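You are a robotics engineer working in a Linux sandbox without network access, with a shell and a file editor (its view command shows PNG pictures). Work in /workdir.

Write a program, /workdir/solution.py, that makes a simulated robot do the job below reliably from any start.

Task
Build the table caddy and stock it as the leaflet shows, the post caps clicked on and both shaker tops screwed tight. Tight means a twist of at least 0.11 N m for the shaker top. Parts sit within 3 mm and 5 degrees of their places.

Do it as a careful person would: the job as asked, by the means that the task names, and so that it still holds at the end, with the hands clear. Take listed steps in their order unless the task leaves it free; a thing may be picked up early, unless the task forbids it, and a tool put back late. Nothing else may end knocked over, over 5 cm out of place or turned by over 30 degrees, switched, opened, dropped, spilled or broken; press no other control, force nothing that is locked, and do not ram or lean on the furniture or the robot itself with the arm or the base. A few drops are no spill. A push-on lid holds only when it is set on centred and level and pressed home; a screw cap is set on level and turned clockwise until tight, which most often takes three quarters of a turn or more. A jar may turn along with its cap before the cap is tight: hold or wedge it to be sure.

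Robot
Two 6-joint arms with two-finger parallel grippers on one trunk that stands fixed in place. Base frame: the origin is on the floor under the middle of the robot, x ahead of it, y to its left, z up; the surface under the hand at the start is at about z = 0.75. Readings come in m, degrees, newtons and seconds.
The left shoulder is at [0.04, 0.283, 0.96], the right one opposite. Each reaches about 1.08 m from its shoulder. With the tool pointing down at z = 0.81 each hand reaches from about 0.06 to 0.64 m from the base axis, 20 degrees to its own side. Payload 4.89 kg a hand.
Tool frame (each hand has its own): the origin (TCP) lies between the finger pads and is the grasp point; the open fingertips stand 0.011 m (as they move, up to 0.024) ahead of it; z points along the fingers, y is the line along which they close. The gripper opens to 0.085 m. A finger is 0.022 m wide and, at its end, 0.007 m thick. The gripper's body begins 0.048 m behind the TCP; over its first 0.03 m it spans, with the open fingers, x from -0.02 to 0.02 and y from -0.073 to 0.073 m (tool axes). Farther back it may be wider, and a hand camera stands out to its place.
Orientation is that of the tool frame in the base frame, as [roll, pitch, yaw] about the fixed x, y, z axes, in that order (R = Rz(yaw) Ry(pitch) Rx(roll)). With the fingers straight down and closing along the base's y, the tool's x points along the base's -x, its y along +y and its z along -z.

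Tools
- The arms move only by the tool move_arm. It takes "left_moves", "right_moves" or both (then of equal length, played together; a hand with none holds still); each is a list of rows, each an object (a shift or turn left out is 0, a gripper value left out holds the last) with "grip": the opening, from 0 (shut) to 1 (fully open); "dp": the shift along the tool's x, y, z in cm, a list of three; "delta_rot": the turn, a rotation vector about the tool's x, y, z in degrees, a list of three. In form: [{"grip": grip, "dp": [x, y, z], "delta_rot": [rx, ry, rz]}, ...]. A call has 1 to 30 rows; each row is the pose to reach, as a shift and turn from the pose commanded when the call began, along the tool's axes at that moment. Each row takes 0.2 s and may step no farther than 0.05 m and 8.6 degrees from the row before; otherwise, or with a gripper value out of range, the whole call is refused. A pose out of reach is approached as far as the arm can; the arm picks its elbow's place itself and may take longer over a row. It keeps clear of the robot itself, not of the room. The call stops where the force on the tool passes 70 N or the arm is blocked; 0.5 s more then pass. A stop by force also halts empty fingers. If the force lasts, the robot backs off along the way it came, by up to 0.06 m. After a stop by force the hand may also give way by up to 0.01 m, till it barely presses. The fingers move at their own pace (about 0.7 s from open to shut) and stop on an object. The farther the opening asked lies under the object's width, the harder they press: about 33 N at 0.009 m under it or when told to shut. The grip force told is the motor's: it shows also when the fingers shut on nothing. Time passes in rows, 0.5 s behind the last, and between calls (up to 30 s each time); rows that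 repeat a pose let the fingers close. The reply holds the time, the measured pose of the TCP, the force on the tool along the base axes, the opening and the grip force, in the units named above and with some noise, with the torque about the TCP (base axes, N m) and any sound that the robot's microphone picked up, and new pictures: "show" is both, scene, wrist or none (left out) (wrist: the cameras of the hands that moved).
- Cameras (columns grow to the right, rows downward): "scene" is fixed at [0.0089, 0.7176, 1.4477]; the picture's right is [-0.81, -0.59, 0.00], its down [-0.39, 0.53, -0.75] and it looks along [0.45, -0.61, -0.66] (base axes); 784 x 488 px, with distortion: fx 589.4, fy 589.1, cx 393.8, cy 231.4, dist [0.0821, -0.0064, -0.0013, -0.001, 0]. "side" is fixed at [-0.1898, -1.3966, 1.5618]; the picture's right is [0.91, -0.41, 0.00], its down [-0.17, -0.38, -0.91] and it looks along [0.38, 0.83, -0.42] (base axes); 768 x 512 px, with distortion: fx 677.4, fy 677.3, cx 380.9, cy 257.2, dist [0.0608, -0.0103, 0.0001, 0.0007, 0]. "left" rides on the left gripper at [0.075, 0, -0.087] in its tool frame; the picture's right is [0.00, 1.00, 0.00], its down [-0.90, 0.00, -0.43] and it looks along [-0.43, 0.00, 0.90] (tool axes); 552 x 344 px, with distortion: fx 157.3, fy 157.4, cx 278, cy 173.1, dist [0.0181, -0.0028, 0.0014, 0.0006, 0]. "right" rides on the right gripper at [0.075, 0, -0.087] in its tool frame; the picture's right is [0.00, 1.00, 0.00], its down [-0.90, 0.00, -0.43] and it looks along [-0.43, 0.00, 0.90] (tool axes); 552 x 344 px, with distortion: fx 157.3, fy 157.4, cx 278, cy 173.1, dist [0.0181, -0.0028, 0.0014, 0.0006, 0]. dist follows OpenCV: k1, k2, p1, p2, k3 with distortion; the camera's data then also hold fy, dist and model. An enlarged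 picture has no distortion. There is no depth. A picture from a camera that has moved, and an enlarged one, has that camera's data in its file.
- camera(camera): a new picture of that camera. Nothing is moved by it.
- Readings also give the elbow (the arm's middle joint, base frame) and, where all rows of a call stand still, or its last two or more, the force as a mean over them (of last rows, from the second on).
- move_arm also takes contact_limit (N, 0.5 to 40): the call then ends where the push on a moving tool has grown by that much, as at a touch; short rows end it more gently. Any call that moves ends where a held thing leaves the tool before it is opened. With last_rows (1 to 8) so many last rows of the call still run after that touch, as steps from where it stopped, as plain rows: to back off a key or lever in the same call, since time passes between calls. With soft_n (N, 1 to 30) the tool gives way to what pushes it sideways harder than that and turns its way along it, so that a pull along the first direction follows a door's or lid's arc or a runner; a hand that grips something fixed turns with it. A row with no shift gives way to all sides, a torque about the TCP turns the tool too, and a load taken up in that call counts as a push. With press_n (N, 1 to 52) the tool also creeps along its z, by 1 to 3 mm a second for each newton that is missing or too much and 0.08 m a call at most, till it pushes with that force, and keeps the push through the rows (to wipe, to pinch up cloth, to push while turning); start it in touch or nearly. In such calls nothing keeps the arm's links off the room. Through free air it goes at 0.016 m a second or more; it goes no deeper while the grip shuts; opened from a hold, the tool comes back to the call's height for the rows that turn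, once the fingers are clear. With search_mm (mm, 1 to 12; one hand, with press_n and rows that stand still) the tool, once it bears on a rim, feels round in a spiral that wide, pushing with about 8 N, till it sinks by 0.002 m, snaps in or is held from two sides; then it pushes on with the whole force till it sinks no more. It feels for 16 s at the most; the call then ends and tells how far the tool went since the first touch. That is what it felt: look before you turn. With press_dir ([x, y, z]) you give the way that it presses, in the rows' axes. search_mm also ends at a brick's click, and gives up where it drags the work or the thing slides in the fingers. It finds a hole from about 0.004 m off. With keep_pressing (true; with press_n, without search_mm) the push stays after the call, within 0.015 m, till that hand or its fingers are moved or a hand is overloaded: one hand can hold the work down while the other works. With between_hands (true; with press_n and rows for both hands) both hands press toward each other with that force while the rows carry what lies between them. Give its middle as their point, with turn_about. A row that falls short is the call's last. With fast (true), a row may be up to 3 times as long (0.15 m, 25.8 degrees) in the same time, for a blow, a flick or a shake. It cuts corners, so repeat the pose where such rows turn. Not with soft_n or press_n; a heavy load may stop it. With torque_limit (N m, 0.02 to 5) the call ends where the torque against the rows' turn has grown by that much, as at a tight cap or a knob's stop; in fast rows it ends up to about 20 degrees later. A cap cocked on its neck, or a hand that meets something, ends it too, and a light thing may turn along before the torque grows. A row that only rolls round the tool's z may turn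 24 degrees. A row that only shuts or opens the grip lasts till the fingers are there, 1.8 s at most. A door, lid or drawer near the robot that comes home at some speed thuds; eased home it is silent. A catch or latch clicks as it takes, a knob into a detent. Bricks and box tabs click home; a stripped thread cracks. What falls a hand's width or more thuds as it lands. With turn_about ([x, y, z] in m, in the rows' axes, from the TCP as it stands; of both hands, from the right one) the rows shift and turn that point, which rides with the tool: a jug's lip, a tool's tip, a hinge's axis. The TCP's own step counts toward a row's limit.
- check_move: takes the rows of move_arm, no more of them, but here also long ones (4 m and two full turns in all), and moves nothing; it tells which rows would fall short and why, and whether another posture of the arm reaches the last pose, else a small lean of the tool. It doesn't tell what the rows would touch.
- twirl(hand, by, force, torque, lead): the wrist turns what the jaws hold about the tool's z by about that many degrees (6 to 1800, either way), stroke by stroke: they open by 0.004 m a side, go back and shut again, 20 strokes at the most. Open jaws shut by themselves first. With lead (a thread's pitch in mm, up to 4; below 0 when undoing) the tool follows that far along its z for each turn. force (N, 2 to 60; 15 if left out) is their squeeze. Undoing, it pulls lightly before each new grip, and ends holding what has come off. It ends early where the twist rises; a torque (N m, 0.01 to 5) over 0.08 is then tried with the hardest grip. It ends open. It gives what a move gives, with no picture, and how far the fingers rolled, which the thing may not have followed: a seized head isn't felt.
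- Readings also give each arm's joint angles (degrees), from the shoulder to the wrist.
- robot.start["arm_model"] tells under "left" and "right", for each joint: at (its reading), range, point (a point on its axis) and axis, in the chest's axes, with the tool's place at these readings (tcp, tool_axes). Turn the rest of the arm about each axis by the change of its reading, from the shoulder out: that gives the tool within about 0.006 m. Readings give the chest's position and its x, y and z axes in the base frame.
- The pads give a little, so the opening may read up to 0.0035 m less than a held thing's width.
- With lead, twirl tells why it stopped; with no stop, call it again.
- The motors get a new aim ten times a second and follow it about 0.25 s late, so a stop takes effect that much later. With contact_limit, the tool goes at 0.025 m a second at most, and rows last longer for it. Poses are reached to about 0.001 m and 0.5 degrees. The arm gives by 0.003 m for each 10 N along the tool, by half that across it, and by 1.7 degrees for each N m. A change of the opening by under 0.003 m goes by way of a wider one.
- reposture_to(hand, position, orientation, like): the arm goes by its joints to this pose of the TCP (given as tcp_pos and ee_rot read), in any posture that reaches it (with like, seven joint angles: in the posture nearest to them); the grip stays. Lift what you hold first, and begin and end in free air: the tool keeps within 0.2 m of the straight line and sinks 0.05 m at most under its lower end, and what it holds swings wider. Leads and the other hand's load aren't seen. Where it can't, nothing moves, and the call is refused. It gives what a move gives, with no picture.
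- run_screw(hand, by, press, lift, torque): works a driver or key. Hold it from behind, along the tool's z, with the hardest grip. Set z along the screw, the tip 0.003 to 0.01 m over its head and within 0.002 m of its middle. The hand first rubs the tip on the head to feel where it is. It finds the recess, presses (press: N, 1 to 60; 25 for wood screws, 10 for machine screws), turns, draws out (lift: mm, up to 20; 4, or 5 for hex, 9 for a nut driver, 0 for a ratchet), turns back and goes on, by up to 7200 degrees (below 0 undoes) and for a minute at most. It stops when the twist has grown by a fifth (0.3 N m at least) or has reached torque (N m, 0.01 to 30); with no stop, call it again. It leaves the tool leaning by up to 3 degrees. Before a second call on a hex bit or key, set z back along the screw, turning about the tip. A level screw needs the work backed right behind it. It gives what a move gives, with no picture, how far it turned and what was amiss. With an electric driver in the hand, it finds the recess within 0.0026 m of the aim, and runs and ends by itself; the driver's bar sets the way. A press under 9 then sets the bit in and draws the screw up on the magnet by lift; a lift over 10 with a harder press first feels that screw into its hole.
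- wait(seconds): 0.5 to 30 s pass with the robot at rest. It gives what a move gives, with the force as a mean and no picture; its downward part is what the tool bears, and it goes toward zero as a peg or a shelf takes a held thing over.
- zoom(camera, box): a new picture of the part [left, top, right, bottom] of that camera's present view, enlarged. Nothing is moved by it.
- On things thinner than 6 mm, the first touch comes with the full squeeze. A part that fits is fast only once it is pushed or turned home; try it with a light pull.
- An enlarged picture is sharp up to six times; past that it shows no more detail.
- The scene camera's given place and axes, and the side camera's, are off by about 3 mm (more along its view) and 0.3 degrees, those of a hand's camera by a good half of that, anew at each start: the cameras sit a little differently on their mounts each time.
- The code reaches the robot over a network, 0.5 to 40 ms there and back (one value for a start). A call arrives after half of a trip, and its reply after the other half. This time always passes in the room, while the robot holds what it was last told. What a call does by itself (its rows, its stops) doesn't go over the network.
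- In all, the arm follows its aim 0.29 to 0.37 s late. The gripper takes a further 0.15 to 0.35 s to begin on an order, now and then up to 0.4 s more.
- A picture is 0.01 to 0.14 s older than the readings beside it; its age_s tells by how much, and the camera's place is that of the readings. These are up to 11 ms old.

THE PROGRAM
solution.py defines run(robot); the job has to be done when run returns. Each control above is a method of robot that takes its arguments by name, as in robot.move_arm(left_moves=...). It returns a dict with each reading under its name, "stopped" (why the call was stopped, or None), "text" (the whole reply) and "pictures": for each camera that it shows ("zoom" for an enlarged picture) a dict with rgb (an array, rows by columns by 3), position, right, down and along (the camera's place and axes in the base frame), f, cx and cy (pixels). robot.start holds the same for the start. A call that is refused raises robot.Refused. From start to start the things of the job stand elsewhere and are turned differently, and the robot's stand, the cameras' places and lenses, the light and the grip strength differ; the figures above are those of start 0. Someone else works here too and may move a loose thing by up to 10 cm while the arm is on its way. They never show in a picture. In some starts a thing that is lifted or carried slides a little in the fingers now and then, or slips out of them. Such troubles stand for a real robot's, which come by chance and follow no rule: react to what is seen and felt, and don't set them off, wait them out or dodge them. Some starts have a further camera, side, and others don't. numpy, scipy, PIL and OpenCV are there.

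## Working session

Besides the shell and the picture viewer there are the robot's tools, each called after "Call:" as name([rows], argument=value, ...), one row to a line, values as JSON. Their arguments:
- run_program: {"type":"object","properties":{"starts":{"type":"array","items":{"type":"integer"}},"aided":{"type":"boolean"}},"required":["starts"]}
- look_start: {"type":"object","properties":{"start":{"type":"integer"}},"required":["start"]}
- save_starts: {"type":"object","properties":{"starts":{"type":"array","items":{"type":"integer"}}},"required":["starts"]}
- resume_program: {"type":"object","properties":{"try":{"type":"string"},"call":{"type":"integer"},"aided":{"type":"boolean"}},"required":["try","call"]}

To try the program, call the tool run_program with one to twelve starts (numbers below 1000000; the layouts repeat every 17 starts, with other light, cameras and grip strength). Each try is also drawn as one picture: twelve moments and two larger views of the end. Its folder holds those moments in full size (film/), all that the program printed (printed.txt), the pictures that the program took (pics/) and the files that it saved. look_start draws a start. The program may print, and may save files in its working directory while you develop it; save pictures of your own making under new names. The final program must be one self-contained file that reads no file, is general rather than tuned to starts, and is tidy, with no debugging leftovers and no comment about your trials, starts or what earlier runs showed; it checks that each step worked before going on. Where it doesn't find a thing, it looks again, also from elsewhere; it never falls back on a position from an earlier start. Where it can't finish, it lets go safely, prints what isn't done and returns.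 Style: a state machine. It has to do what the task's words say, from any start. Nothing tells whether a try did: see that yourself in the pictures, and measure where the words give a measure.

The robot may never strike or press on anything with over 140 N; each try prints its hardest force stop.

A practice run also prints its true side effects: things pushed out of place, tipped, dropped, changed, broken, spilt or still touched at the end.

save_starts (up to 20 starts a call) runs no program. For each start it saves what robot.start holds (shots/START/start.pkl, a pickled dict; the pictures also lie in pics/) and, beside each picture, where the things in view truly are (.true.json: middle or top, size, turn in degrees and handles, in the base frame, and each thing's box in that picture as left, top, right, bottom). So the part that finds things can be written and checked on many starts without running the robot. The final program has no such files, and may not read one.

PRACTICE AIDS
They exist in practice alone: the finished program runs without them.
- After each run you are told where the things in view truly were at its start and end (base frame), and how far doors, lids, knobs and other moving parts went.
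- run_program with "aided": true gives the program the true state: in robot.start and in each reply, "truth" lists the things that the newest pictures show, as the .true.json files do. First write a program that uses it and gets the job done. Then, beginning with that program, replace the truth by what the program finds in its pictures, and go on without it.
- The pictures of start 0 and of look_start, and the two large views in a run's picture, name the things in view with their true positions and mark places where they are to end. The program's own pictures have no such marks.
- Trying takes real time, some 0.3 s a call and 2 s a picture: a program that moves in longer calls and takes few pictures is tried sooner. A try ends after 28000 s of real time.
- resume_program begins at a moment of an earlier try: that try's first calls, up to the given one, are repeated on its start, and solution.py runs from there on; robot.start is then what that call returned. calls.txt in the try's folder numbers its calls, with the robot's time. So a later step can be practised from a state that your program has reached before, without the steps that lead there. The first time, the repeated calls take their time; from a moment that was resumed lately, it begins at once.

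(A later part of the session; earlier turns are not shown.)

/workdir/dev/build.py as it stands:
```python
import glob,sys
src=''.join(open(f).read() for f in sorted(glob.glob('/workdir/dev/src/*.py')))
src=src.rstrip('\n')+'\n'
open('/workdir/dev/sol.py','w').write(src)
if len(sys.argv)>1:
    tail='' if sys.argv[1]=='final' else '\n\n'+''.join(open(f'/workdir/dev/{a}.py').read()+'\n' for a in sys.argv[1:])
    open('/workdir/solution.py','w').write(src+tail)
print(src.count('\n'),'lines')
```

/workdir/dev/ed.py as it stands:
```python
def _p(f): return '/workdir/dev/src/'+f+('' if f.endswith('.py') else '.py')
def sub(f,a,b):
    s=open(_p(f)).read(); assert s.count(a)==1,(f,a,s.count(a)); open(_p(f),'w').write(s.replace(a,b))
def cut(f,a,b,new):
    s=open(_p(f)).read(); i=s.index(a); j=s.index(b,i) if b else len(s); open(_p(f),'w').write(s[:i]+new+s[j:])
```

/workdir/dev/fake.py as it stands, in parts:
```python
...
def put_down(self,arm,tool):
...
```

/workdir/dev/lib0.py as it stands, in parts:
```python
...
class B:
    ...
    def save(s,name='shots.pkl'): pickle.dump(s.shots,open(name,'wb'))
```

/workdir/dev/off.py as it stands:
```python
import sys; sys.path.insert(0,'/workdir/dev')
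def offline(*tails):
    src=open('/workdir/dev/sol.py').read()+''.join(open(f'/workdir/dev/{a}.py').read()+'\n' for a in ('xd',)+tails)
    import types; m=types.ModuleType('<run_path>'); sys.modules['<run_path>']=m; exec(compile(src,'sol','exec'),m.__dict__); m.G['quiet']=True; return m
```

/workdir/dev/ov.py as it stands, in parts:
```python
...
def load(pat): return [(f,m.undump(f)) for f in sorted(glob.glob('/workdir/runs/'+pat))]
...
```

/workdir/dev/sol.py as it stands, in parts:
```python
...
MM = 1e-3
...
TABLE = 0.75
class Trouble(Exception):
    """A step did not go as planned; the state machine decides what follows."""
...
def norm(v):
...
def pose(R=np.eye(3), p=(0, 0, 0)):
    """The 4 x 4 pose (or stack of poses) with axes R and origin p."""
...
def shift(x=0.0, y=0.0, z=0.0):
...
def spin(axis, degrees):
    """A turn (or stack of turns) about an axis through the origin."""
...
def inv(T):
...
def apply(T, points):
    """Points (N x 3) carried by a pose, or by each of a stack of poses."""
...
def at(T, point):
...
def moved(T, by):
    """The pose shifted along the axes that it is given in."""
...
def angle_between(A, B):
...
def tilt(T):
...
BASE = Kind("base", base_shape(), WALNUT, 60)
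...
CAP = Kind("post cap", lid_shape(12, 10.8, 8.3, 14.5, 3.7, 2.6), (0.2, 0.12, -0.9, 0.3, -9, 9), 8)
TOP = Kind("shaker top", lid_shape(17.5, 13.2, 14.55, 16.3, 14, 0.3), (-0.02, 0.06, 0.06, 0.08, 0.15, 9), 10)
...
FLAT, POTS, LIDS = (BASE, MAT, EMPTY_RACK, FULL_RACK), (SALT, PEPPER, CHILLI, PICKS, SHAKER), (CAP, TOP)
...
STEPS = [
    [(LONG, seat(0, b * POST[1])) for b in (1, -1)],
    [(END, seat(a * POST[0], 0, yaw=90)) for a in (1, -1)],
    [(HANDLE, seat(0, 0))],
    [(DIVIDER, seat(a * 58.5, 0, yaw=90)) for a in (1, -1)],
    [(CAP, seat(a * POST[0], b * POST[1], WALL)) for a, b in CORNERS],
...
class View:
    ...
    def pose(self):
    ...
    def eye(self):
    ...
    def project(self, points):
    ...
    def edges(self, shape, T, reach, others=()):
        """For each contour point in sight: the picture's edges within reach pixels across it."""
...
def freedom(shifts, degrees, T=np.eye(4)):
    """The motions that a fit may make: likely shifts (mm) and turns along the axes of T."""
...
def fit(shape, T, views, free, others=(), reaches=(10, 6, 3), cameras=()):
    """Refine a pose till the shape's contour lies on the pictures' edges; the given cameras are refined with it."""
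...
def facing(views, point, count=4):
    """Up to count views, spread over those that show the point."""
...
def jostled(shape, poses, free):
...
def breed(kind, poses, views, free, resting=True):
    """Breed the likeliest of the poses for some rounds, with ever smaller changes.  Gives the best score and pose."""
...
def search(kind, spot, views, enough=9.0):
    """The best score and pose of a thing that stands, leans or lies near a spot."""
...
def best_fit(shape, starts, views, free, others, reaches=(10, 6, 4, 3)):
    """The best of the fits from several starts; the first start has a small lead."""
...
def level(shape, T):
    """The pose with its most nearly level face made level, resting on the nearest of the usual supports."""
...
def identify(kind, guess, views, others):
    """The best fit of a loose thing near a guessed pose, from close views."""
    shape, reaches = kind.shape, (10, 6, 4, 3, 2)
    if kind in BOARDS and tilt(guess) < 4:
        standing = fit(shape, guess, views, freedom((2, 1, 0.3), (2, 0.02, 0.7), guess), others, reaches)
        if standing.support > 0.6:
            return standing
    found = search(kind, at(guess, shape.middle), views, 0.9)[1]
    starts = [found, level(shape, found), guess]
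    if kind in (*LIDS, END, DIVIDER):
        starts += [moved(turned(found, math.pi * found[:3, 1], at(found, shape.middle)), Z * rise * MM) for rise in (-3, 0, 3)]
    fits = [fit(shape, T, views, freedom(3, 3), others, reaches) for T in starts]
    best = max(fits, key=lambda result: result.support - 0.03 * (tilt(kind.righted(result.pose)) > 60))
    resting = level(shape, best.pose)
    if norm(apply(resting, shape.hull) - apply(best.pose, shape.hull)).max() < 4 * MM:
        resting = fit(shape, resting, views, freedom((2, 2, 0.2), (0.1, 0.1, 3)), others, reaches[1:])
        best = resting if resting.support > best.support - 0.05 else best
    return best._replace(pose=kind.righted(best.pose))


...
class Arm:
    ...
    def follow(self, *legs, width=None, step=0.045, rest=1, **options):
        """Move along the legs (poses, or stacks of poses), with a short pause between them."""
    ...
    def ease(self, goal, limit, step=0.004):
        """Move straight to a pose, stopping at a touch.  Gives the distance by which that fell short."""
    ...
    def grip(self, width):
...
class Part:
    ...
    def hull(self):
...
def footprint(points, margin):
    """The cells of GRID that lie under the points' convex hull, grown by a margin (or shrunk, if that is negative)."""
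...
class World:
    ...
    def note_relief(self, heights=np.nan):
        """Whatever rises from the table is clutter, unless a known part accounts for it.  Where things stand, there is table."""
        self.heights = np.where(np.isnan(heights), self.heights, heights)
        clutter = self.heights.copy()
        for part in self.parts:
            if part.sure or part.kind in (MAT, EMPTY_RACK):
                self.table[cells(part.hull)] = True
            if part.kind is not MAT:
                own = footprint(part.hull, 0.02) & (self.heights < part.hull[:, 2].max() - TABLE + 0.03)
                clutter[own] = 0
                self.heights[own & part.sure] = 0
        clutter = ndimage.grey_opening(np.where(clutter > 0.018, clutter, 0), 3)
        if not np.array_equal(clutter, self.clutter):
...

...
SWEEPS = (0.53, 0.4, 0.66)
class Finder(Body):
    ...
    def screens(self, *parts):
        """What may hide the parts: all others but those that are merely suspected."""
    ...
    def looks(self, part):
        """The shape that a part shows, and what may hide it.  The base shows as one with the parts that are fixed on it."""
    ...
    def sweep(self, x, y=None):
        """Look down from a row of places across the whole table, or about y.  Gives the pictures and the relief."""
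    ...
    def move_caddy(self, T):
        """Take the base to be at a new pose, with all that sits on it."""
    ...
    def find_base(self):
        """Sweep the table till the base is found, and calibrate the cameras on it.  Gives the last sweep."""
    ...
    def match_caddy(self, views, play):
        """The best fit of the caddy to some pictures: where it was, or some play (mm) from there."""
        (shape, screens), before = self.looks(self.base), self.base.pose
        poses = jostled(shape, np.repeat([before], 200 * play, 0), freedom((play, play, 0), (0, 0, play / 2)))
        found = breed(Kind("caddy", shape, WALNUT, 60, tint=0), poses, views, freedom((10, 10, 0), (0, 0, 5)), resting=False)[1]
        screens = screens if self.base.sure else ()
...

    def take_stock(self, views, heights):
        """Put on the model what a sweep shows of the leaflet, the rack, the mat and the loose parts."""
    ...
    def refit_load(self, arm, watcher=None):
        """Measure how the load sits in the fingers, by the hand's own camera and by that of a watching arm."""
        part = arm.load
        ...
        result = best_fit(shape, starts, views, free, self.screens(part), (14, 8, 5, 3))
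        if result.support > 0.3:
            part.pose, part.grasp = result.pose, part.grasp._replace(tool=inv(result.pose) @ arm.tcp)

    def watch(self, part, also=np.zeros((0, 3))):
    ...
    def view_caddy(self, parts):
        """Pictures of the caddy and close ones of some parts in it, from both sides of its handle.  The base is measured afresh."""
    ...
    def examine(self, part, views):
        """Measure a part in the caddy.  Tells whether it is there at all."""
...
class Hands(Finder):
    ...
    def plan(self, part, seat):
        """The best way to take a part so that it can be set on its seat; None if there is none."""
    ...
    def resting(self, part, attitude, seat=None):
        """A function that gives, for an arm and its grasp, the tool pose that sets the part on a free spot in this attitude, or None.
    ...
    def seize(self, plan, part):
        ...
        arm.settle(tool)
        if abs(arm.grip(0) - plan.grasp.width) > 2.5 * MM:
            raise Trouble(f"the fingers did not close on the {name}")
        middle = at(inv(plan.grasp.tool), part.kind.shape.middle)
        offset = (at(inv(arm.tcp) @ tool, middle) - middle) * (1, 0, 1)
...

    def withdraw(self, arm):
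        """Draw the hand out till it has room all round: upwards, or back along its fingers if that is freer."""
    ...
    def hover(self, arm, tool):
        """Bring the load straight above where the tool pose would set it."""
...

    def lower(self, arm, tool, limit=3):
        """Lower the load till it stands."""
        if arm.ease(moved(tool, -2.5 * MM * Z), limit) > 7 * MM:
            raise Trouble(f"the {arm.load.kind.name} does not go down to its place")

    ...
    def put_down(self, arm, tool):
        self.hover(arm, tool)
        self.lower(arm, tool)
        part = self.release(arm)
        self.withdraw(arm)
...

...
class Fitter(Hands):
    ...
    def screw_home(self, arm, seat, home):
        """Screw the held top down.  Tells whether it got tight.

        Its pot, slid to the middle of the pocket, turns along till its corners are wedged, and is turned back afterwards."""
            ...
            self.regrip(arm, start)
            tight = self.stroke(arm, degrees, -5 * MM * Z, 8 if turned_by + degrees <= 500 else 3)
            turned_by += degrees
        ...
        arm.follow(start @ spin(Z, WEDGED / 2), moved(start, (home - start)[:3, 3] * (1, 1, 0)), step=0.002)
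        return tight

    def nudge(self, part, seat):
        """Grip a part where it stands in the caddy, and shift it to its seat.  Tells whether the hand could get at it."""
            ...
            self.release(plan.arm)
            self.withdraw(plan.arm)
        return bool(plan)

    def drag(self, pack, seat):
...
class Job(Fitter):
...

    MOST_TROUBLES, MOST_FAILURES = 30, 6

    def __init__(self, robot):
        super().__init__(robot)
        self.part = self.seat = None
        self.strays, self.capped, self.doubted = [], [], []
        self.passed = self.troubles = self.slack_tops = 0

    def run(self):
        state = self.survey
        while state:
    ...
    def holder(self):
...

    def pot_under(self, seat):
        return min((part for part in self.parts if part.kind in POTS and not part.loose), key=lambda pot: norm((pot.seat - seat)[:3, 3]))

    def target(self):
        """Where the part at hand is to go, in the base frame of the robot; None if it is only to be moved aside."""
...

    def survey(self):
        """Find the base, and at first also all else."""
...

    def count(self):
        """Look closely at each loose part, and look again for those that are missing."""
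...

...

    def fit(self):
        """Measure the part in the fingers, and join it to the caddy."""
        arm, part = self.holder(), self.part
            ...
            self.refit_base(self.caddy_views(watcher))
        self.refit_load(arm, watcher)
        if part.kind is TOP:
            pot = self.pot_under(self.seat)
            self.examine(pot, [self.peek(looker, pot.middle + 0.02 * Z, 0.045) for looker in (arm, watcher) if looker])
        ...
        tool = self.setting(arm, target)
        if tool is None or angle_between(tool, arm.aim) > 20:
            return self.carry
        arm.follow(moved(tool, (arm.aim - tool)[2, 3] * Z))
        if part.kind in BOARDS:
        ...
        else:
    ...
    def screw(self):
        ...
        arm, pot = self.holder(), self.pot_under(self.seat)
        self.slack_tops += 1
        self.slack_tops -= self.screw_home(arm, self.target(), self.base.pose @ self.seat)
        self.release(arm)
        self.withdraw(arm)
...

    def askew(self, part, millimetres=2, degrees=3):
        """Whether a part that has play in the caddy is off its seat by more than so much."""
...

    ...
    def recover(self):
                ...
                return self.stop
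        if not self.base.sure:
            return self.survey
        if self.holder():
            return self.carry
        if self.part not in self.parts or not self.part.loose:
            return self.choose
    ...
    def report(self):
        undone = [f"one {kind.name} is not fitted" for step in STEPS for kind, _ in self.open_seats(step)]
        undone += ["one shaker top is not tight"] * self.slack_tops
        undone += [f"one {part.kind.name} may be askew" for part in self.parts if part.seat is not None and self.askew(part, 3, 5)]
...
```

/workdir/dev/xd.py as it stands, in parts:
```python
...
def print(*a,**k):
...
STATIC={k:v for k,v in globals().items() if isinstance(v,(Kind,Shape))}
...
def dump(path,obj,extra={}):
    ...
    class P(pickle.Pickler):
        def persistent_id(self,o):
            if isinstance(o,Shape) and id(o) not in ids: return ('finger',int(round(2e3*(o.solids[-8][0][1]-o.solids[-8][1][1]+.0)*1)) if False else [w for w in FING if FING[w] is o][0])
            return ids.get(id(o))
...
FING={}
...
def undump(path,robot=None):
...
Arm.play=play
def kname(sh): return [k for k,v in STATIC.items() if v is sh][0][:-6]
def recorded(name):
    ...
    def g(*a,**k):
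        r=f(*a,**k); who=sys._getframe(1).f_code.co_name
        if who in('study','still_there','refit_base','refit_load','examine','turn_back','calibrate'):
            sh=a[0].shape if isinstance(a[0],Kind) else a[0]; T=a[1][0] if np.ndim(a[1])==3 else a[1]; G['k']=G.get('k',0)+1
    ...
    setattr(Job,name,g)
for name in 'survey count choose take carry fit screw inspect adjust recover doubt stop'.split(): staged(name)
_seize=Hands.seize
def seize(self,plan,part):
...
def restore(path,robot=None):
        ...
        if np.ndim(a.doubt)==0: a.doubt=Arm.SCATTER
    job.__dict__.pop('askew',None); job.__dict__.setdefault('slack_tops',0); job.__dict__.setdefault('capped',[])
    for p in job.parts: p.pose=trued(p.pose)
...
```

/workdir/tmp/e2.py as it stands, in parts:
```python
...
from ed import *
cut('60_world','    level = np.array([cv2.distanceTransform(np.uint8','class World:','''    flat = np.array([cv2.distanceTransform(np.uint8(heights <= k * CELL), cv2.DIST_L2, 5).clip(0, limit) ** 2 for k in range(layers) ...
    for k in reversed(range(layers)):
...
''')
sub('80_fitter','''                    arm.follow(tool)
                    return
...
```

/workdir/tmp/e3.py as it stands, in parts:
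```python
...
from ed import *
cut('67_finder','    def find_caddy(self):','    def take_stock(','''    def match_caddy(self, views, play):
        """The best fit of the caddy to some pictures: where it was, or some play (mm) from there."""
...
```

View /workdir/tmp/a.png

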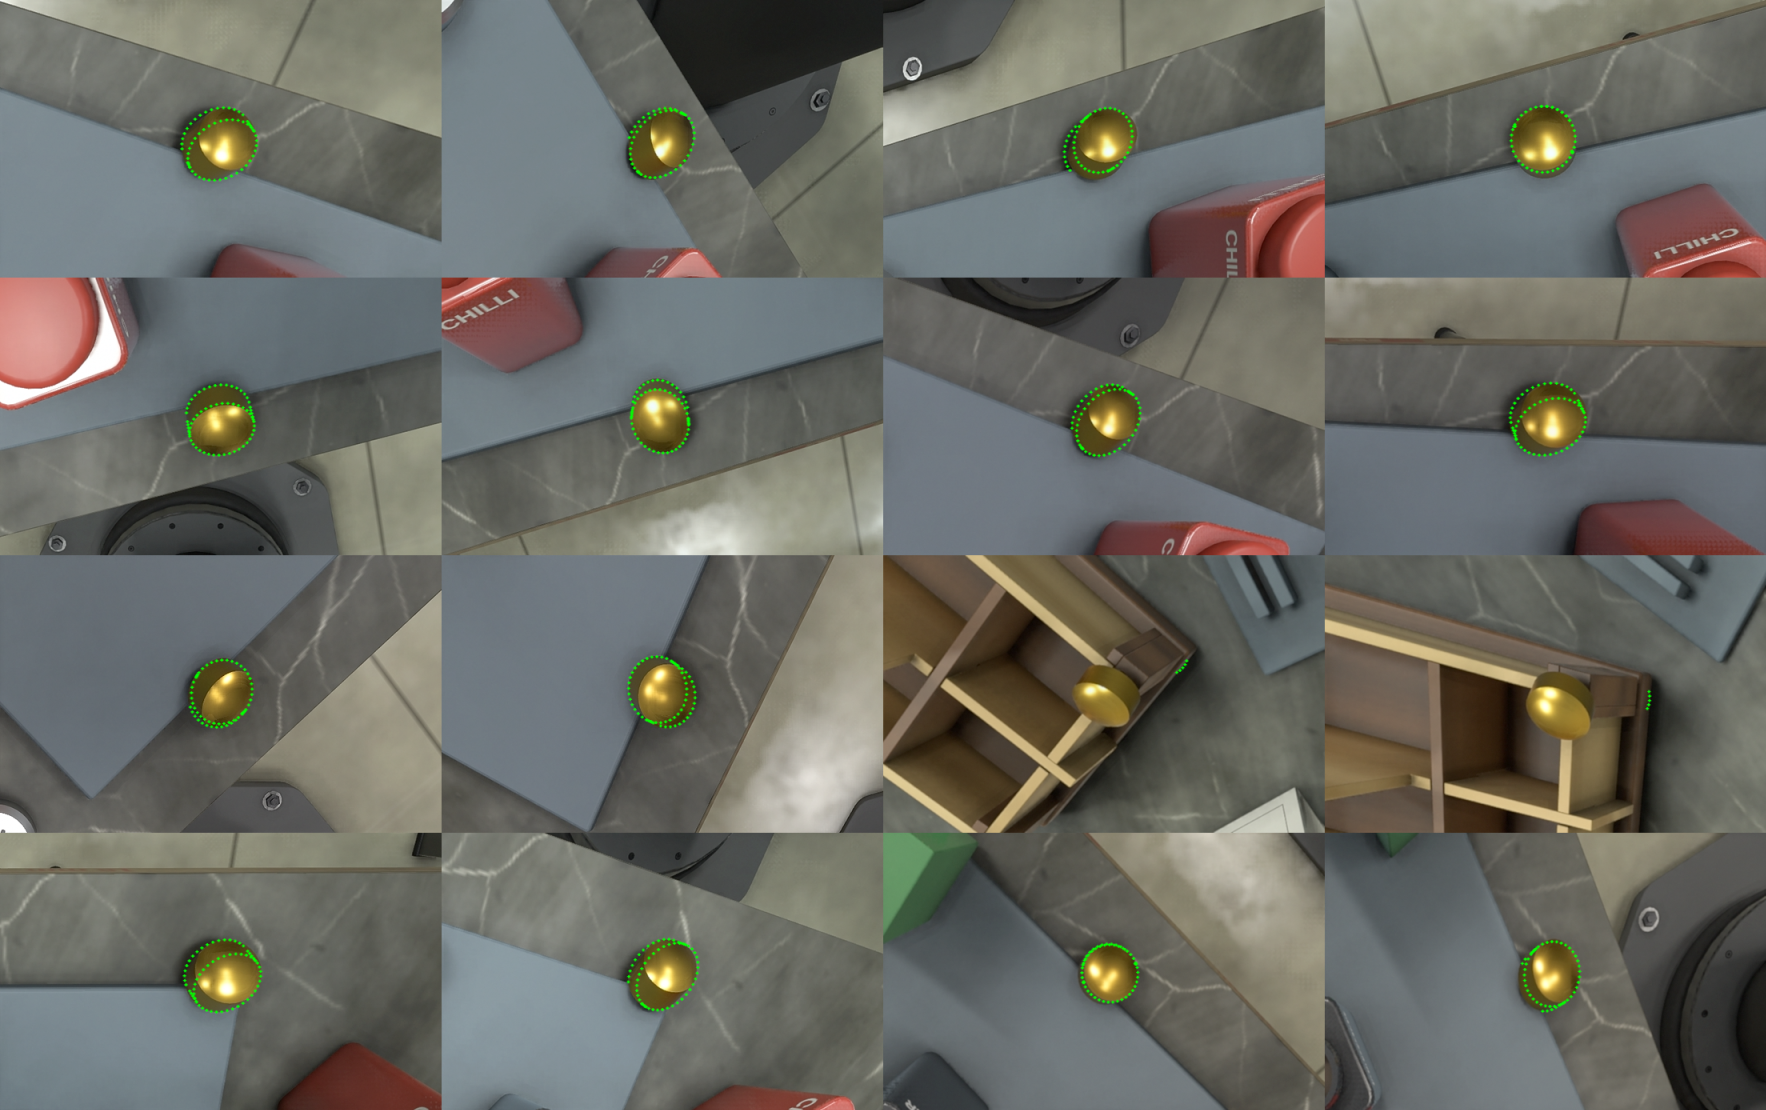

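```bash
cd /workdir; cat > tmp/t10.py <<'E'
import sys,glob; sys.path.insert(0,'dev')
from off import offline
m=offline(); globals().update({k:v for k,v in m.__dict__.items() if not k.startswith('__') and k!='print'})
L='044_start53/133 044_start53/254 044_start53/609 045_start70/133 045_start73/135 045_start73/527 045_start80/120 045_start83/121'.split()
from PIL import Image, ImageDraw
ims=[]
for l in L:
    run,n=l.split('/'); f=glob.glob('runs/%s/rec/%04d_study_*'%(run,int(n)))[0]; _,(kind,guess,views,others),k,r=undump(f); sh=kind.shape
    mid=at(r.pose if r.count>30 else guess,sh.middle); res=[]; t=time.time()
    for tl in (20,40,60):
        for az in range(0,360,45):
            T=shift(*mid)@spin(Z,az)@spin(Y,tl)@shift(*-sh.middle)
            q=fit(sh,T,views,freedom(3,10),others,(10,6,4,3,2)); res.append((q.support,tl,q))
    res.sort(key=lambda e:-e[0]); print(l,'old %.2f t%.0f'%(r.support,tilt(r.pose)),' '.join('%.2f(%d>%.0f z%.1f)'%(s,tl,tilt(q.pose),apply(q.pose,sh.hull)[:,2].min()*1e3-750) for s,tl,q in res[:6]),'%.1fs'%(time.time()-t))
    for v in views:
        c=v.project(mid); im=Image.fromarray(v.rgb).crop((int(c[0])-70,int(c[1])-70,int(c[0])+70,int(c[1])+70)).resize((420,420),Image.BICUBIC); d=ImageDraw.Draw(im)
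        e=v.edges(sh,res[0][2].pose,3,others)
        for p in (v.project(e.points)-np.floor(c)+70.5)*3: d.ellipse((p[0]-1,p[1]-1,p[0]+1,p[1]+1),fill=(0,255,0))
        ims.append(np.array(im))
Image.fromarray(np.vstack([np.hstack(ims[i:i+4]) for i in range(0,16,4)])).save('tmp/a.png')
E
python3 tmp/t10.py
```

```text
044_start53/133 old 0.38 t19 0.77(40>31 z-1.3) 0.76(40>31 z-1.4) 0.76(20>31 z-1.3) 0.75(60>32 z-1.4) 0.75(20>31 z-1.4) 0.41(40>41 z-2.6) 0.4s
044_start53/254 old 0.44 t9 0.75(20>31 z-1.2) 0.75(20>31 z-1.2) 0.74(40>31 z-1.2) 0.44(20>20 z1.4) 0.43(20>20 z-0.2) 0.42(20>10 z-1.9) 0.4s
044_start53/609 old 0.59 t28 0.83(40>32 z-1.5) 0.82(20>32 z-1.5) 0.82(20>31 z-1.4) 0.82(20>32 z-1.4) 0.81(40>32 z-1.5) 0.46(20>17 z1.5) 0.4s
045_start70/133 old 0.33 t19 0.75(20>31 z-0.6) 0.75(20>31 z-0.6) 0.74(40>31 z-0.6) 0.74(40>31 z-0.6) 0.44(60>41 z-1.8) 0.42(40>38 z-1.4) 0.4s
045_start73/135 old 0.43 t13 0.69(60>36 z-1.5) 0.69(40>36 z-1.5) 0.69(40>36 z-1.5) 0.44(40>19 z0.7) 0.43(20>15 z1.9) 0.42(20>15 z1.9) 0.4s
045_start73/527 old 0.47 t6 0.32(20>33 z91.5) 0.27(40>32 z91.8) 0.25(20>23 z83.4) 0.24(40>42 z80.2) 0.24(40>49 z85.8) 0.22(40>53 z83.1) 0.5s
045_start80/120 old 0.33 t17 0.78(20>34 z-1.0) 0.77(40>34 z-1.0) 0.77(40>34 z-1.0) 0.77(60>34 z-1.0) 0.58(20>32 z-0.9) 0.44(60>41 z-2.0) 0.4s
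045_start83/121 old 0.45 t9 0.80(40>30 z-0.5) 0.80(20>30 z-0.5) 0.80(20>30 z-0.5) 0.79(20>30 z-0.5) 0.79(40>30 z-0.5) 0.78(40>30 z-0.5) 0.4s
```

View /workdir/tmp/a.png

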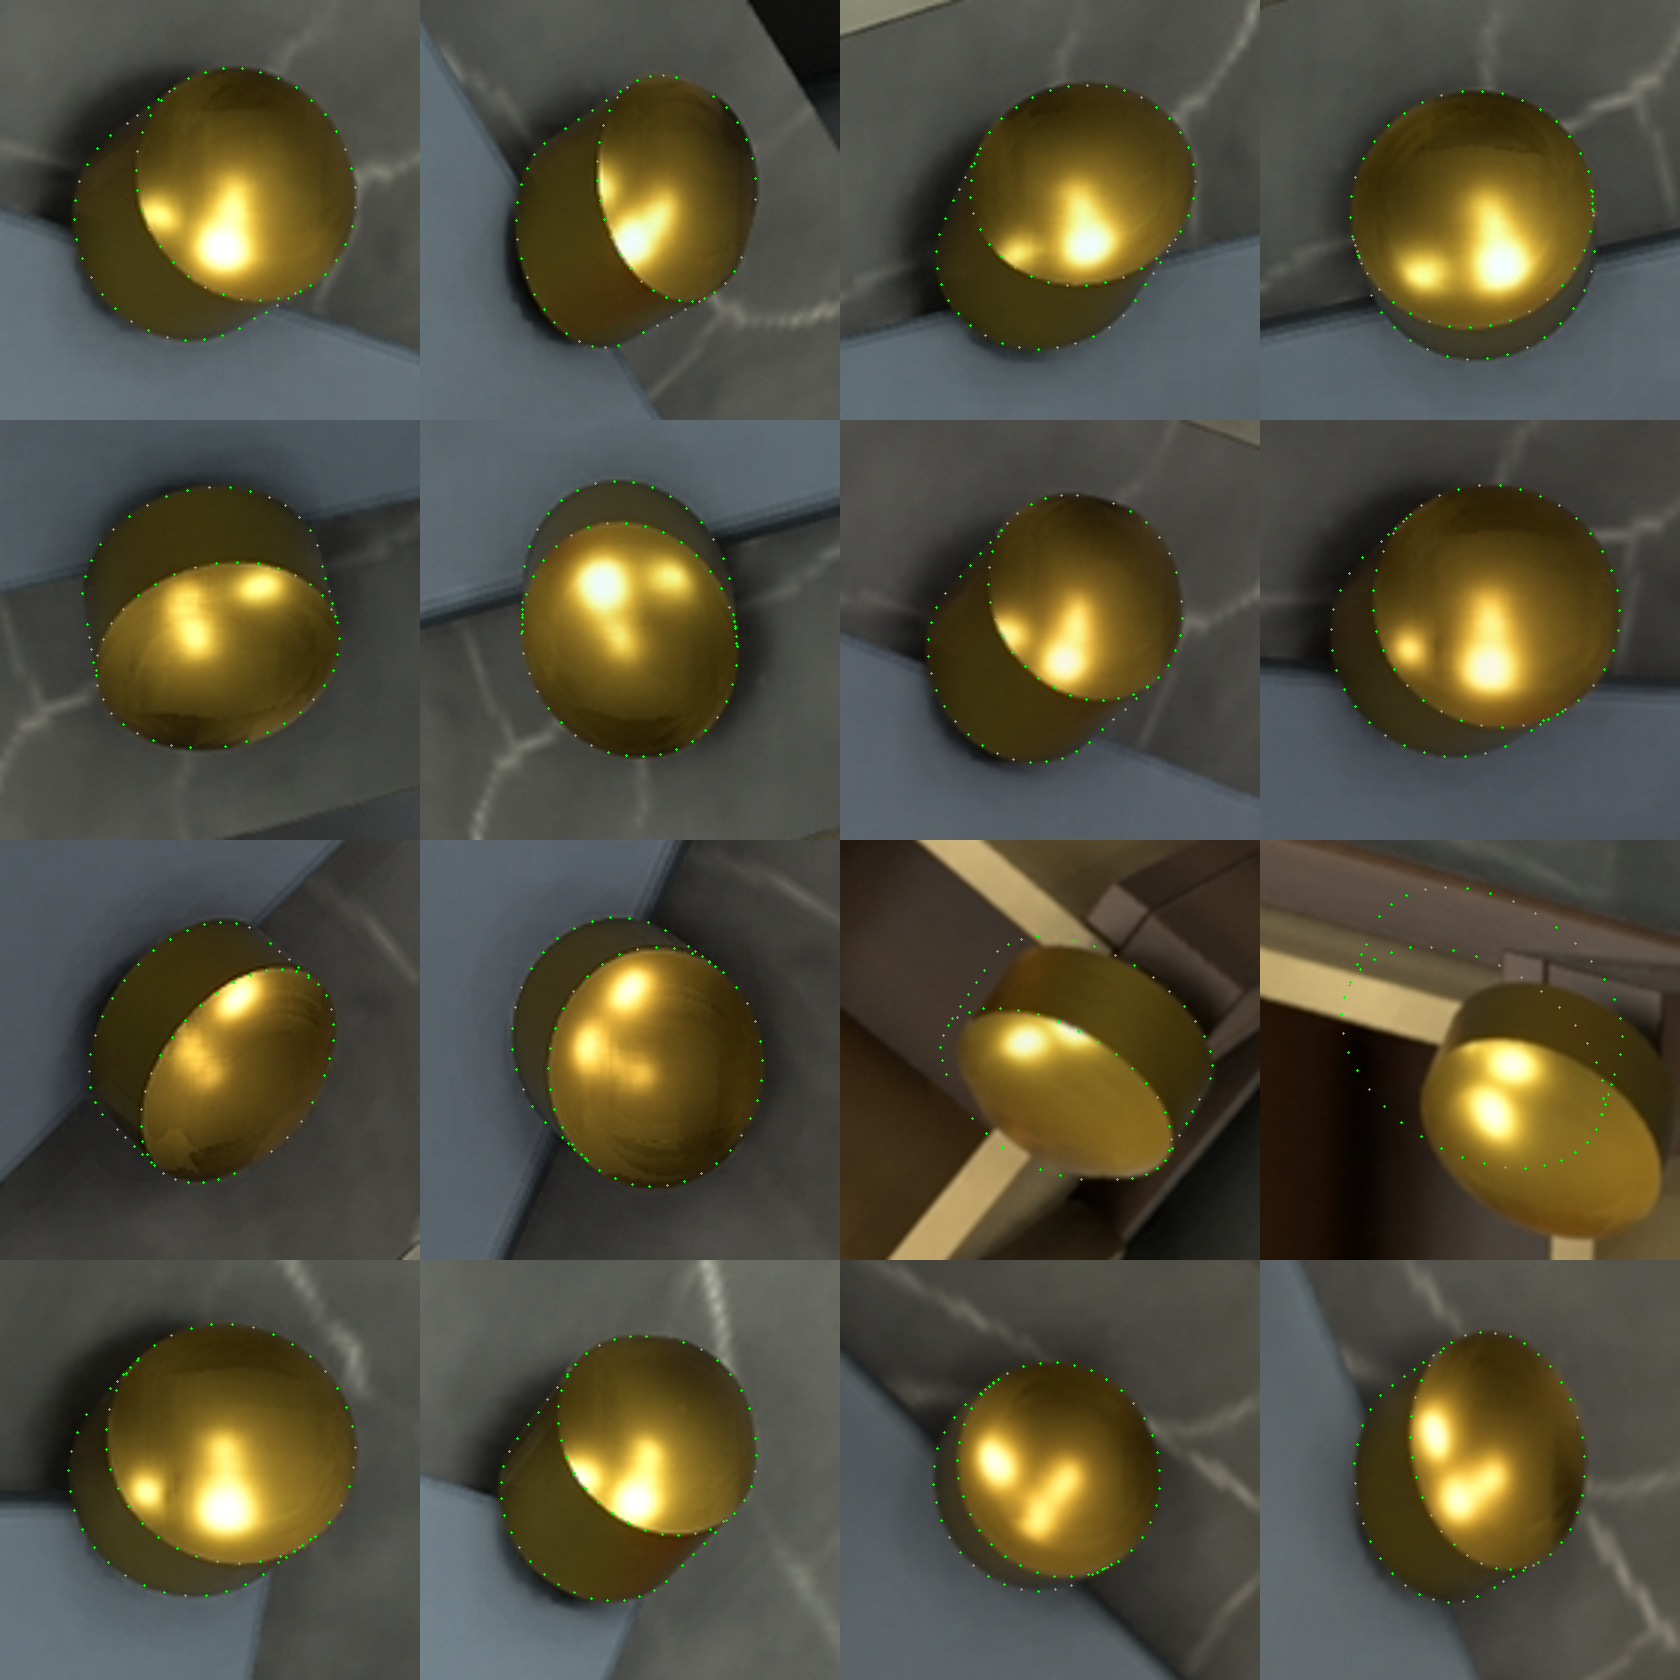

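```bash
cd /workdir; cat > tmp/e4.py <<'E'
import sys; sys.path.insert(0,'dev')
from ed import *
sub('45_find','''    found = search(kind, at(guess, shape.middle), views, 0.9)[1]
    starts = [found, level(shape, found), guess]
''','''    finds = [search(kind, at(guess, shape.middle), views, 0.9)]
    if apply(guess, shape.hull)[:, 2].min() > TABLE + 0.02:
        finds.append(breed(kind, jostled(shape, np.repeat([guess], 1200, 0), freedom(6, 25)), views, freedom(3, 7), resting=False))
    found = max(finds, key=lambda result: result[0])[1]
    starts = [found, level(shape, found), guess]
    if kind in LIDS:
        leans = spin(Z, np.arange(0, 360, 45))[:, None] @ spin(Y, np.array([25, 50, 90, 145]))
        starts += list(shift(*at(found, shape.middle)) @ leans.reshape(-1, 4, 4) @ shift(*-shape.middle))
''')
sub('45_find','fits = [fit(shape, T, views, freedom(3, 3), others, reaches) for T in starts]','fits = [fit(shape, T, views, freedom(3, 10 if kind in LIDS else 3), others, reaches) for T in starts]')
E
python3 tmp/e4.py; python3 dev/build.py; cat > tmp/t11.py <<'E'
import sys,glob; sys.path.insert(0,'dev')
from off import offline
m=offline(); globals().update({k:v for k,v in m.__dict__.items() if not k.startswith('__') and k!='print'})
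n=0; t=time.time()
for f in sorted(glob.glob('runs/04[345]*/rec/*study_CAP*')+glob.glob('runs/04[345]*/rec/*study_TOP*')):
    _,a,k,r=undump(f); q=identify(*a); n+=1; sh=a[0].shape
    d=norm(at(q.pose,sh.middle)-at(r.pose,sh.middle))*1e3
    if d>0.7 or abs(tilt(q.pose)-tilt(r.pose))>2 or q.support<r.support-.05: print(f[5:],'old %.2f t%.0f new %.2f t%.0f d %.1f z %.1f'%(r.support,tilt(r.pose),q.support,tilt(q.pose),d,apply(q.pose,sh.hull)[:,2].min()*1e3-750))
print(n,(time.time()-t)/n)
E
python3 tmp/t11.py
```

```text
2247 lines
044_start53/rec/0133_study_CAP_24.pkl old 0.38 t19 new 0.77 t32 d 1.8 z -1.4
044_start53/rec/0254_study_CAP_30.pkl old 0.44 t9 new 0.76 t31 d 4.1 z -1.2
044_start53/rec/0609_study_CAP_80.pkl old 0.59 t28 new 0.83 t32 d 0.9 z -1.5
044_start54/rec/0643_study_TOP_104.pkl old 0.13 t85 new 0.19 t81 d 4.8 z 13.0
044_start57/rec/0085_study_TOP_13.pkl old 0.48 t101 new 0.41 t84 d 11.7 z 0.6
044_start57/rec/0857_study_TOP_114.pkl old 0.42 t65 new 0.52 t112 d 9.5 z -1.1
044_start57/rec/0867_study_TOP_116.pkl old 0.51 t84 new 0.47 t100 d 11.9 z -3.8
044_start57/rec/0887_study_TOP_120.pkl old 0.58 t78 new 0.57 t78 d 3.1 z 2.1
044_start57/rec/0897_study_TOP_122.pkl old 0.63 t78 new 0.62 t78 d 0.9 z 6.8
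045_start70/rec/0133_study_CAP_24.pkl old 0.33 t19 new 0.75 t32 d 1.6 z -0.7
045_start73/rec/0135_study_CAP_24.pkl old 0.43 t13 new 0.70 t36 d 1.4 z -1.5
045_start73/rec/0527_study_CAP_73.pkl old 0.47 t6 new 0.72 t32 d 73.1 z 72.0
045_start80/rec/0092_study_TOP_14.pkl old 0.46 t169 new 0.76 t18 d 4.8 z -0.1
045_start80/rec/0120_study_CAP_21.pkl old 0.33 t17 new 0.77 t34 d 1.5 z -1.0
045_start83/rec/0121_study_CAP_21.pkl old 0.45 t9 new 0.81 t30 d 3.9 z -0.5
111 0.9915159844063424
```

```bash
cd /workdir; cat > tmp/e5.py <<'E'
import sys; sys.path.insert(0,'dev')
from ed import *
sub('67_finder','''        (shape, screens), before = self.looks(self.base), self.base.pose
''','''        if not views:
            raise Trouble("the caddy cannot be looked at")
        (shape, screens), before = self.looks(self.base), self.base.pose
''')
sub('67_finder','''"""Measure how the load sits in the fingers, by the hand's own camera and by that of a watching arm."""''','''"""Measure how the load sits in the fingers, by the hand's own camera and that of a watching arm.  Tells whether it could."""''')
sub('67_finder','''        if result.support > 0.3:
            part.pose, part.grasp = result.pose, part.grasp._replace(tool=inv(result.pose) @ arm.tcp)
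''','''        if measured := result.support > (0.52 if part.kind is CAP else 0.3):
            part.pose, part.grasp = result.pose, part.grasp._replace(tool=inv(result.pose) @ arm.tcp)
        return measured
''')
sub('60_world','''                own = footprint(part.hull, 0.02) & (self.heights < part.hull[:, 2].max() - TABLE + 0.03)
''','''                top = np.inf if part.kind is BASE and part.sure else part.hull[:, 2].max() - TABLE
                own = footprint(part.hull, 0.02) & (self.heights < top + 0.03)
''')
sub('75_hands','''    def lower(self, arm, tool, limit=3):
        """Lower the load till it stands."""
        if arm.ease(moved(tool, -2.5 * MM * Z), limit) > 7 * MM:''','''    def lower(self, arm, tool, limit=3, play=4.5 * MM):
        """Lower the load till it stands, at most some play above the tool pose."""
        if arm.ease(moved(tool, -2.5 * MM * Z), limit) > play + 2.5 * MM:''')
sub('75_hands','''        self.hover(arm, tool)
        self.lower(arm, tool)
''','''        self.hover(arm, tool)
        self.lower(arm, tool, play=0.01)
''')
sub('80_fitter','''        arm.grip(0)
        arm.load.grasp = grasp
''','''        if abs(arm.grip(0) - grasp.width) > 2.5 * MM:
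            raise Trouble("the fingers did not close on the shaker top")
        arm.load.grasp = grasp
''')
sub('80_fitter','''        """Screw the held top down.  Tells whether it got tight.
''','''        """Screw the held top down till it is tight; slowly where that may be soon.
''')
sub('80_fitter','''8 if turned_by + degrees <= 500 else 3)''','''3 if turned_by + degrees > 500 or arm.load.failures else 8)''')
sub('80_fitter','''        return tight

''','''        if not tight:
            raise Trouble("the shaker top does not get tight")

''')
sub('90_job','MOST_TROUBLES, MOST_FAILURES = 30, 6','MOST_TROUBLES, MOST_FAILURES = 40, 9')
sub('90_job','self.passed = self.troubles = self.slack_tops = 0','self.passed = self.troubles = 0')
cut('90_job','    def survey(self):','    def count(self):','''    def raise_arms(self):
        for arm in self.arms:
            arm.follow(moved(arm.aim, max(1.12 - arm.aim[2, 3], 0) * Z))

    def survey(self):
        """Find the base, and all else that a sweep of the table shows."""
        self.raise_arms()
        self.take_stock(*self.find_base())
        return self.count

    def relocate(self):
        """The caddy has been moved: sweep about its old place till it is found, and measure it closely."""
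        self.raise_arms()
        x, y, _ = self.base.middle
        for row in np.clip(x + np.array([0, -0.08, 0.08]), *SWEEPS[1:]):
            result = self.match_caddy(facing(self.sweep(row, y)[0], self.base.middle), 50)
            if result.support > 0.33:
                self.move_caddy(result.pose)
                self.base.sure = True
                self.world.note_relief()
                self.view_caddy([])
                return self.carry if self.holder() else self.choose
        raise Trouble("the caddy is not to be seen")

''')
sub('90_job','''        self.part = self.seat = None
        for number, step in enumerate(STEPS):
''','''        self.part = self.seat = None
        for top in self.untightened():
            self.part, self.seat = top, top.seat
            return self.resume
        for number, step in enumerate(STEPS):
''')
sub('90_job','''    def pot_under(self, seat):''','''    def untightened(self):
        return [part for part in self.parts if part.kind is TOP and not part.loose]

    def pot_under(self, seat):''')
sub('90_job','''            self.withdraw(plan.arm)
            return self.carry
''','''            self.withdraw(plan.arm)
            return self.regrasp if part.kind in LIDS and 3 < tilt(part.pose) < 45 and target is not None else self.carry
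''')
sub('90_job','''    def fit(self):
''','''    def regrasp(self):
        """Set the part down level, to measure it and take it anew; where there is no room for that, go on as it is."""
        arm, part = self.holder(), self.part
        part.failures += 1
        tool = self.resting(part, np.eye(4), self.target())(arm, part.grasp)
        if tool is None:
            return self.carry
        self.put_down(arm, tool)
        return self.choose

    def fit(self):
''')
sub('90_job','''        self.refit_load(arm, watcher)
        if part.kind is TOP:
''','''        if not self.refit_load(arm, watcher) and part.failures < 3:
            return self.regrasp
        if part.kind is TOP:
''')
sub('90_job','''        if tool is None or angle_between(tool, arm.aim) > 20:
            return self.carry
''','''        if tool is None:
            return self.carry
        if angle_between(tool, arm.aim) > 20 or norm((tool - arm.aim)[:2, 3]) > 0.02:
            raise Trouble(f"the {part.kind.name} has shifted in the fingers")
''')
sub('90_job','''        self.slack_tops += 1
        self.slack_tops -= self.screw_home(arm, self.target(), self.base.pose @ self.seat)
''','''        self.screw_home(arm, self.target(), self.base.pose @ self.seat)
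''')
sub('90_job','''    def askew(self, part''','''    def resume(self):
        """Take hold again of a top that was set on its pot but is not tight yet."""
        top, pot = self.part, self.pot_under(self.seat)
        views = self.view_caddy([pot])
        self.examine(pot, views)
        starts = self.target() @ pose(p=np.outer((0, 3, 6), MM * Z))
        result = best_fit(TOP.shape, starts, views, freedom(1, 1), self.screens(top, pot), (7, 5, 3, 2))
        top.pose, top.sure = result.pose, result.support > 0.4
        if not top.sure:
            top.seat = None
            raise Trouble("the shaker top is not on its pot")
        if not (plan := self.plan(top, self.target())):
            raise Trouble("the hand cannot get at the shaker top")
        self.seize(plan, top)
        return self.screw

    def askew(self, part''')
sub('90_job','''        if not self.base.sure:
            return self.survey
        if self.holder():
            return self.carry
''','''        if not self.base.sure:
            return self.relocate if len(self.parts) > 1 else self.survey
        if self.holder():
            return self.regrasp if self.part.kind in LIDS or self.part.failures % 3 == 2 else self.carry
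''')
sub('90_job','''["one shaker top is not tight"] * self.slack_tops''','''["one shaker top is not tight" for _ in self.untightened()]''')
s=open('dev/xd.py').read()
s=s.replace("'survey count choose take carry fit screw inspect adjust recover doubt stop'","'survey relocate count choose take carry regrasp fit screw resume inspect adjust recover doubt stop'")
s=s.replace("""if isinstance(o,Shape) and id(o) not in ids: return ('finger',int(round(2e3*(o.solids[-8][0][1]-o.solids[-8][1][1]+.0)*1)) if False else [w for w in FING if FING[w] is o][0])""","""if isinstance(o,Shape) and id(o) not in ids: return next((('finger',w) for w in FING if FING[w] is o),None)""")
s=s.replace("def kname(sh): return [k for k,v in STATIC.items() if v is sh][0][:-6]","def kname(sh): return ([k for k,v in STATIC.items() if v is sh or isinstance(v,Shape) and v.core.shape==sh.core.shape and np.allclose(v.core,sh.core)]+['BASE.shape'])[0][:-6] if not any(v is sh for v in STATIC.values()) else [k for k,v in STATIC.items() if v is sh][0][:-6]\nShape.__getstate__=lambda self:{k:v for k,v in self.__dict__.items() if k not in('_samples','probes')}")
s=s.replace("'refit_base','refit_load'","'match_caddy','resume','refit_load'")
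s=s.replace("job.__dict__.setdefault('slack_tops',0); ","")
open('dev/xd.py','w').write(s)
E
python3 tmp/e5.py; python3 dev/build.py xd; cat dev/resume.txt; ls runs/045_start77/ck | sed -n '/^065/p;/^066/p'; grep -n "^65[3-9]\|^ *65[3-9]" runs/045_start77/calls.txt | cut -c1-120; ls runs/045_start73/ck | tail -12; sed -n 1,60p dev/fake.py
```

```text
2301 lines
034:668:choose
0653_screw_1095.5.pkl
0658_recover_1105.1.pkl
0662_choose_1112.5.pkl
0662_inspect_1112.5.pkl
653:653 1095.5 s move_arm
654:654 1096.9 s move_arm
655:655 1099.9 s move_arm
656:656 1101.8 s move_arm
657:657 1102.9 s move_arm
658:658 1105.1 s move_arm
659:659 1107.0 s move_arm
0475_choose_693.7.pkl
0475_take_693.7.pkl
0483_carry_707.4.pkl
0485_fit_715.6.pkl
0487_carry_715.6.pkl
0488_fit_718.8.pkl
0497_recover_728.9.pkl
0501_carry_734.5.pkl
0502_fit_736.9.pkl
0514_recover_753.0.pkl
0518_recover_757.8.pkl
0522_take_763.4.pkl
import os,sys,pickle,time,types,traceback; sys.path.insert(0,'/workdir/dev')
import numpy as np
from off import offline
m=offline(); globals().update({k:v for k,v in m.__dict__.items() if not k.startswith('__') and k!='print'})
VERB=len(sys.argv)>2
m.log=(lambda *a:print(*a) if a[0]!='   ' and a[0]!=' >' else None) if VERB else (lambda *a:None)
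import dv
class Fake:
    def __init__(s):
        s.start=pickle.load(open('/workdir/shots/0/start.pkl','rb')); s.r={k:v for k,v in s.start.items() if k not in('pictures',)}; s.job=None; s.zooms=0; s.on={}
    def move_arm(s,left_moves=None,right_moves=None,**o):
        n='left' if left_moves else 'right'; rows=left_moves or right_moves; a=getattr(s.job,n); T0=a.tcp; prev=T0
        assert len(rows)<=30
        for r in rows:
            T=T0@pose(rotation(np.radians(r['delta_rot'])),np.array(r['dp'])/100)
            assert norm((T-prev)[:3,3])<=.05 and (angle_between(T,prev)<8.6 or (angle_between(T,prev)<24 and T[:3,2]@prev[:3,2]>.9999)),(rel(prev,T)); prev=T
            if a.slack(T)<-.5: print('   SLACK',n,a.slack(T),desc(T))
            if 'grip' in r: s.r[n+'_gripper_width']=r['grip']*.085 or s.on.get(n,0)
        s.r[n+'_tcp_pos']=T[:3,3]; s.r[n+'_ee_rot']=Rotation.from_matrix(T[:3,:3]).as_euler('xyz',degrees=True)
        s.r['clock']+=.5+.2*len(rows); return {**s.r,'stopped':None,'text':'heard: snap' if o.get('contact_limit',0)>20 else ''}
def zoom(self,arm,box): self.link.robot.zooms+=1; return types.SimpleNamespace(eye=at(arm.tcp,CAMERA[:3,3]))
m.Body.zoom=zoom
m.fit=lambda sh,T,*a,**k:Fit(T,.8,99,0); m.best_fit=lambda sh,T,*a,**k:Fit(T[0],.8,99,0); m.identify=m.fit; m.colouring=lambda *a:1; m.breed=lambda k,P,*a,**kw:(1,P[0])
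_s=m.Hands.seize
def seize(self,plan,part):
    self.link.robot.on[plan.arm.name]=plan.grasp.width; S.append('%s:%s%.0f'%(part.kind.name.split()[-2:][0][:4],plan.arm.name[0],plan.cost)); _s(self,plan,part)
m.Hands.seize=seize
m.Fitter.set_on_neck=lambda self,arm,tool:arm.follow(moved(tool,5*MM*Z))
_st=m.Fitter.stroke
def stroke(self,arm,d,*a):
    S.append('arc%.0f'%d); _st(self,arm,d,*a); return True
m.Fitter.stroke=stroke
_pd=m.Hands.put_down
def put_down(self,arm,tool):
    p=arm.load; _pd(self,arm,tool); p.pose=level(p.kind.shape,moved(p.pose,-.001*Z))
m.Hands.put_down=put_down
_g=m.Body.go_to_see
def gts(self,*a):
    r=_g(self,*a)
    if r is None: S.append('NOVIEW-'+sys._getframe(1).f_code.co_name)
    return r
m.Body.go_to_see=gts
for L in eval(sys.argv[1]):
    S=[]; t0=time.time(); R=Fake(); job=R.job=m.Job(R); P,H=pickle.load(open(f'/workdir/tmp/world{L}.pkl','rb')); H=np.nan_to_num(H)
    truth=pickle.load(open([d for s,d in dv.DATA.items() if s%17==L][0]+'/truth.pkl','rb'))
    parts=[Part(getattr(m,n),T) for n,T in P]; job.base.pose=min(parts[0].pose,parts[0].pose@spin(Z,180),key=lambda T:angle_between(T,spin(Z,-90))); job.base.sure=True
    for nn,T,ok in dv.truth_poses(truth):
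        if nn in('salt','pepper','picks','chilli'):
            k=getattr(m,nn.upper()); p=[p for p in parts if p.kind is k]
            if not p: parts.append(Part(k,T)); p=parts[-1:]
            if norm(p[0].middle-at(T,k.shape.middle))>.01: p[0].pose=T
    for p in parts[1:]:
        if p.kind is TOP and tilt(p.pose)>90: p.pose=turned(p.pose,np.pi*p.pose[:3,0],p.middle)
        if p.kind in KIT and tilt(p.pose)<8 or p.kind is CARTON: p.pose=level(p.kind.shape,p.pose)
    for p in parts[1:]:
        if p.kind is CAP and L in(5,14) and tilt(p.pose)>60: p.pose=shift(*p.middle[:2],.75)
        if p.kind is CAP and L==16 and norm(p.middle[:2]-(.455,-.003))<.01: p.pose=shift(.455,-.0045,.7645)@spin(X,180)
    if 'SKIP' in os.environ:
        for st in STEPS[:int(os.environ['SKIP'])]:
            for k,se in st:
```

```bash
cd /workdir; echo "045_start77:658:recover 045_start73:522:take" > dev/resume.txt
```

```text
(no output)
```

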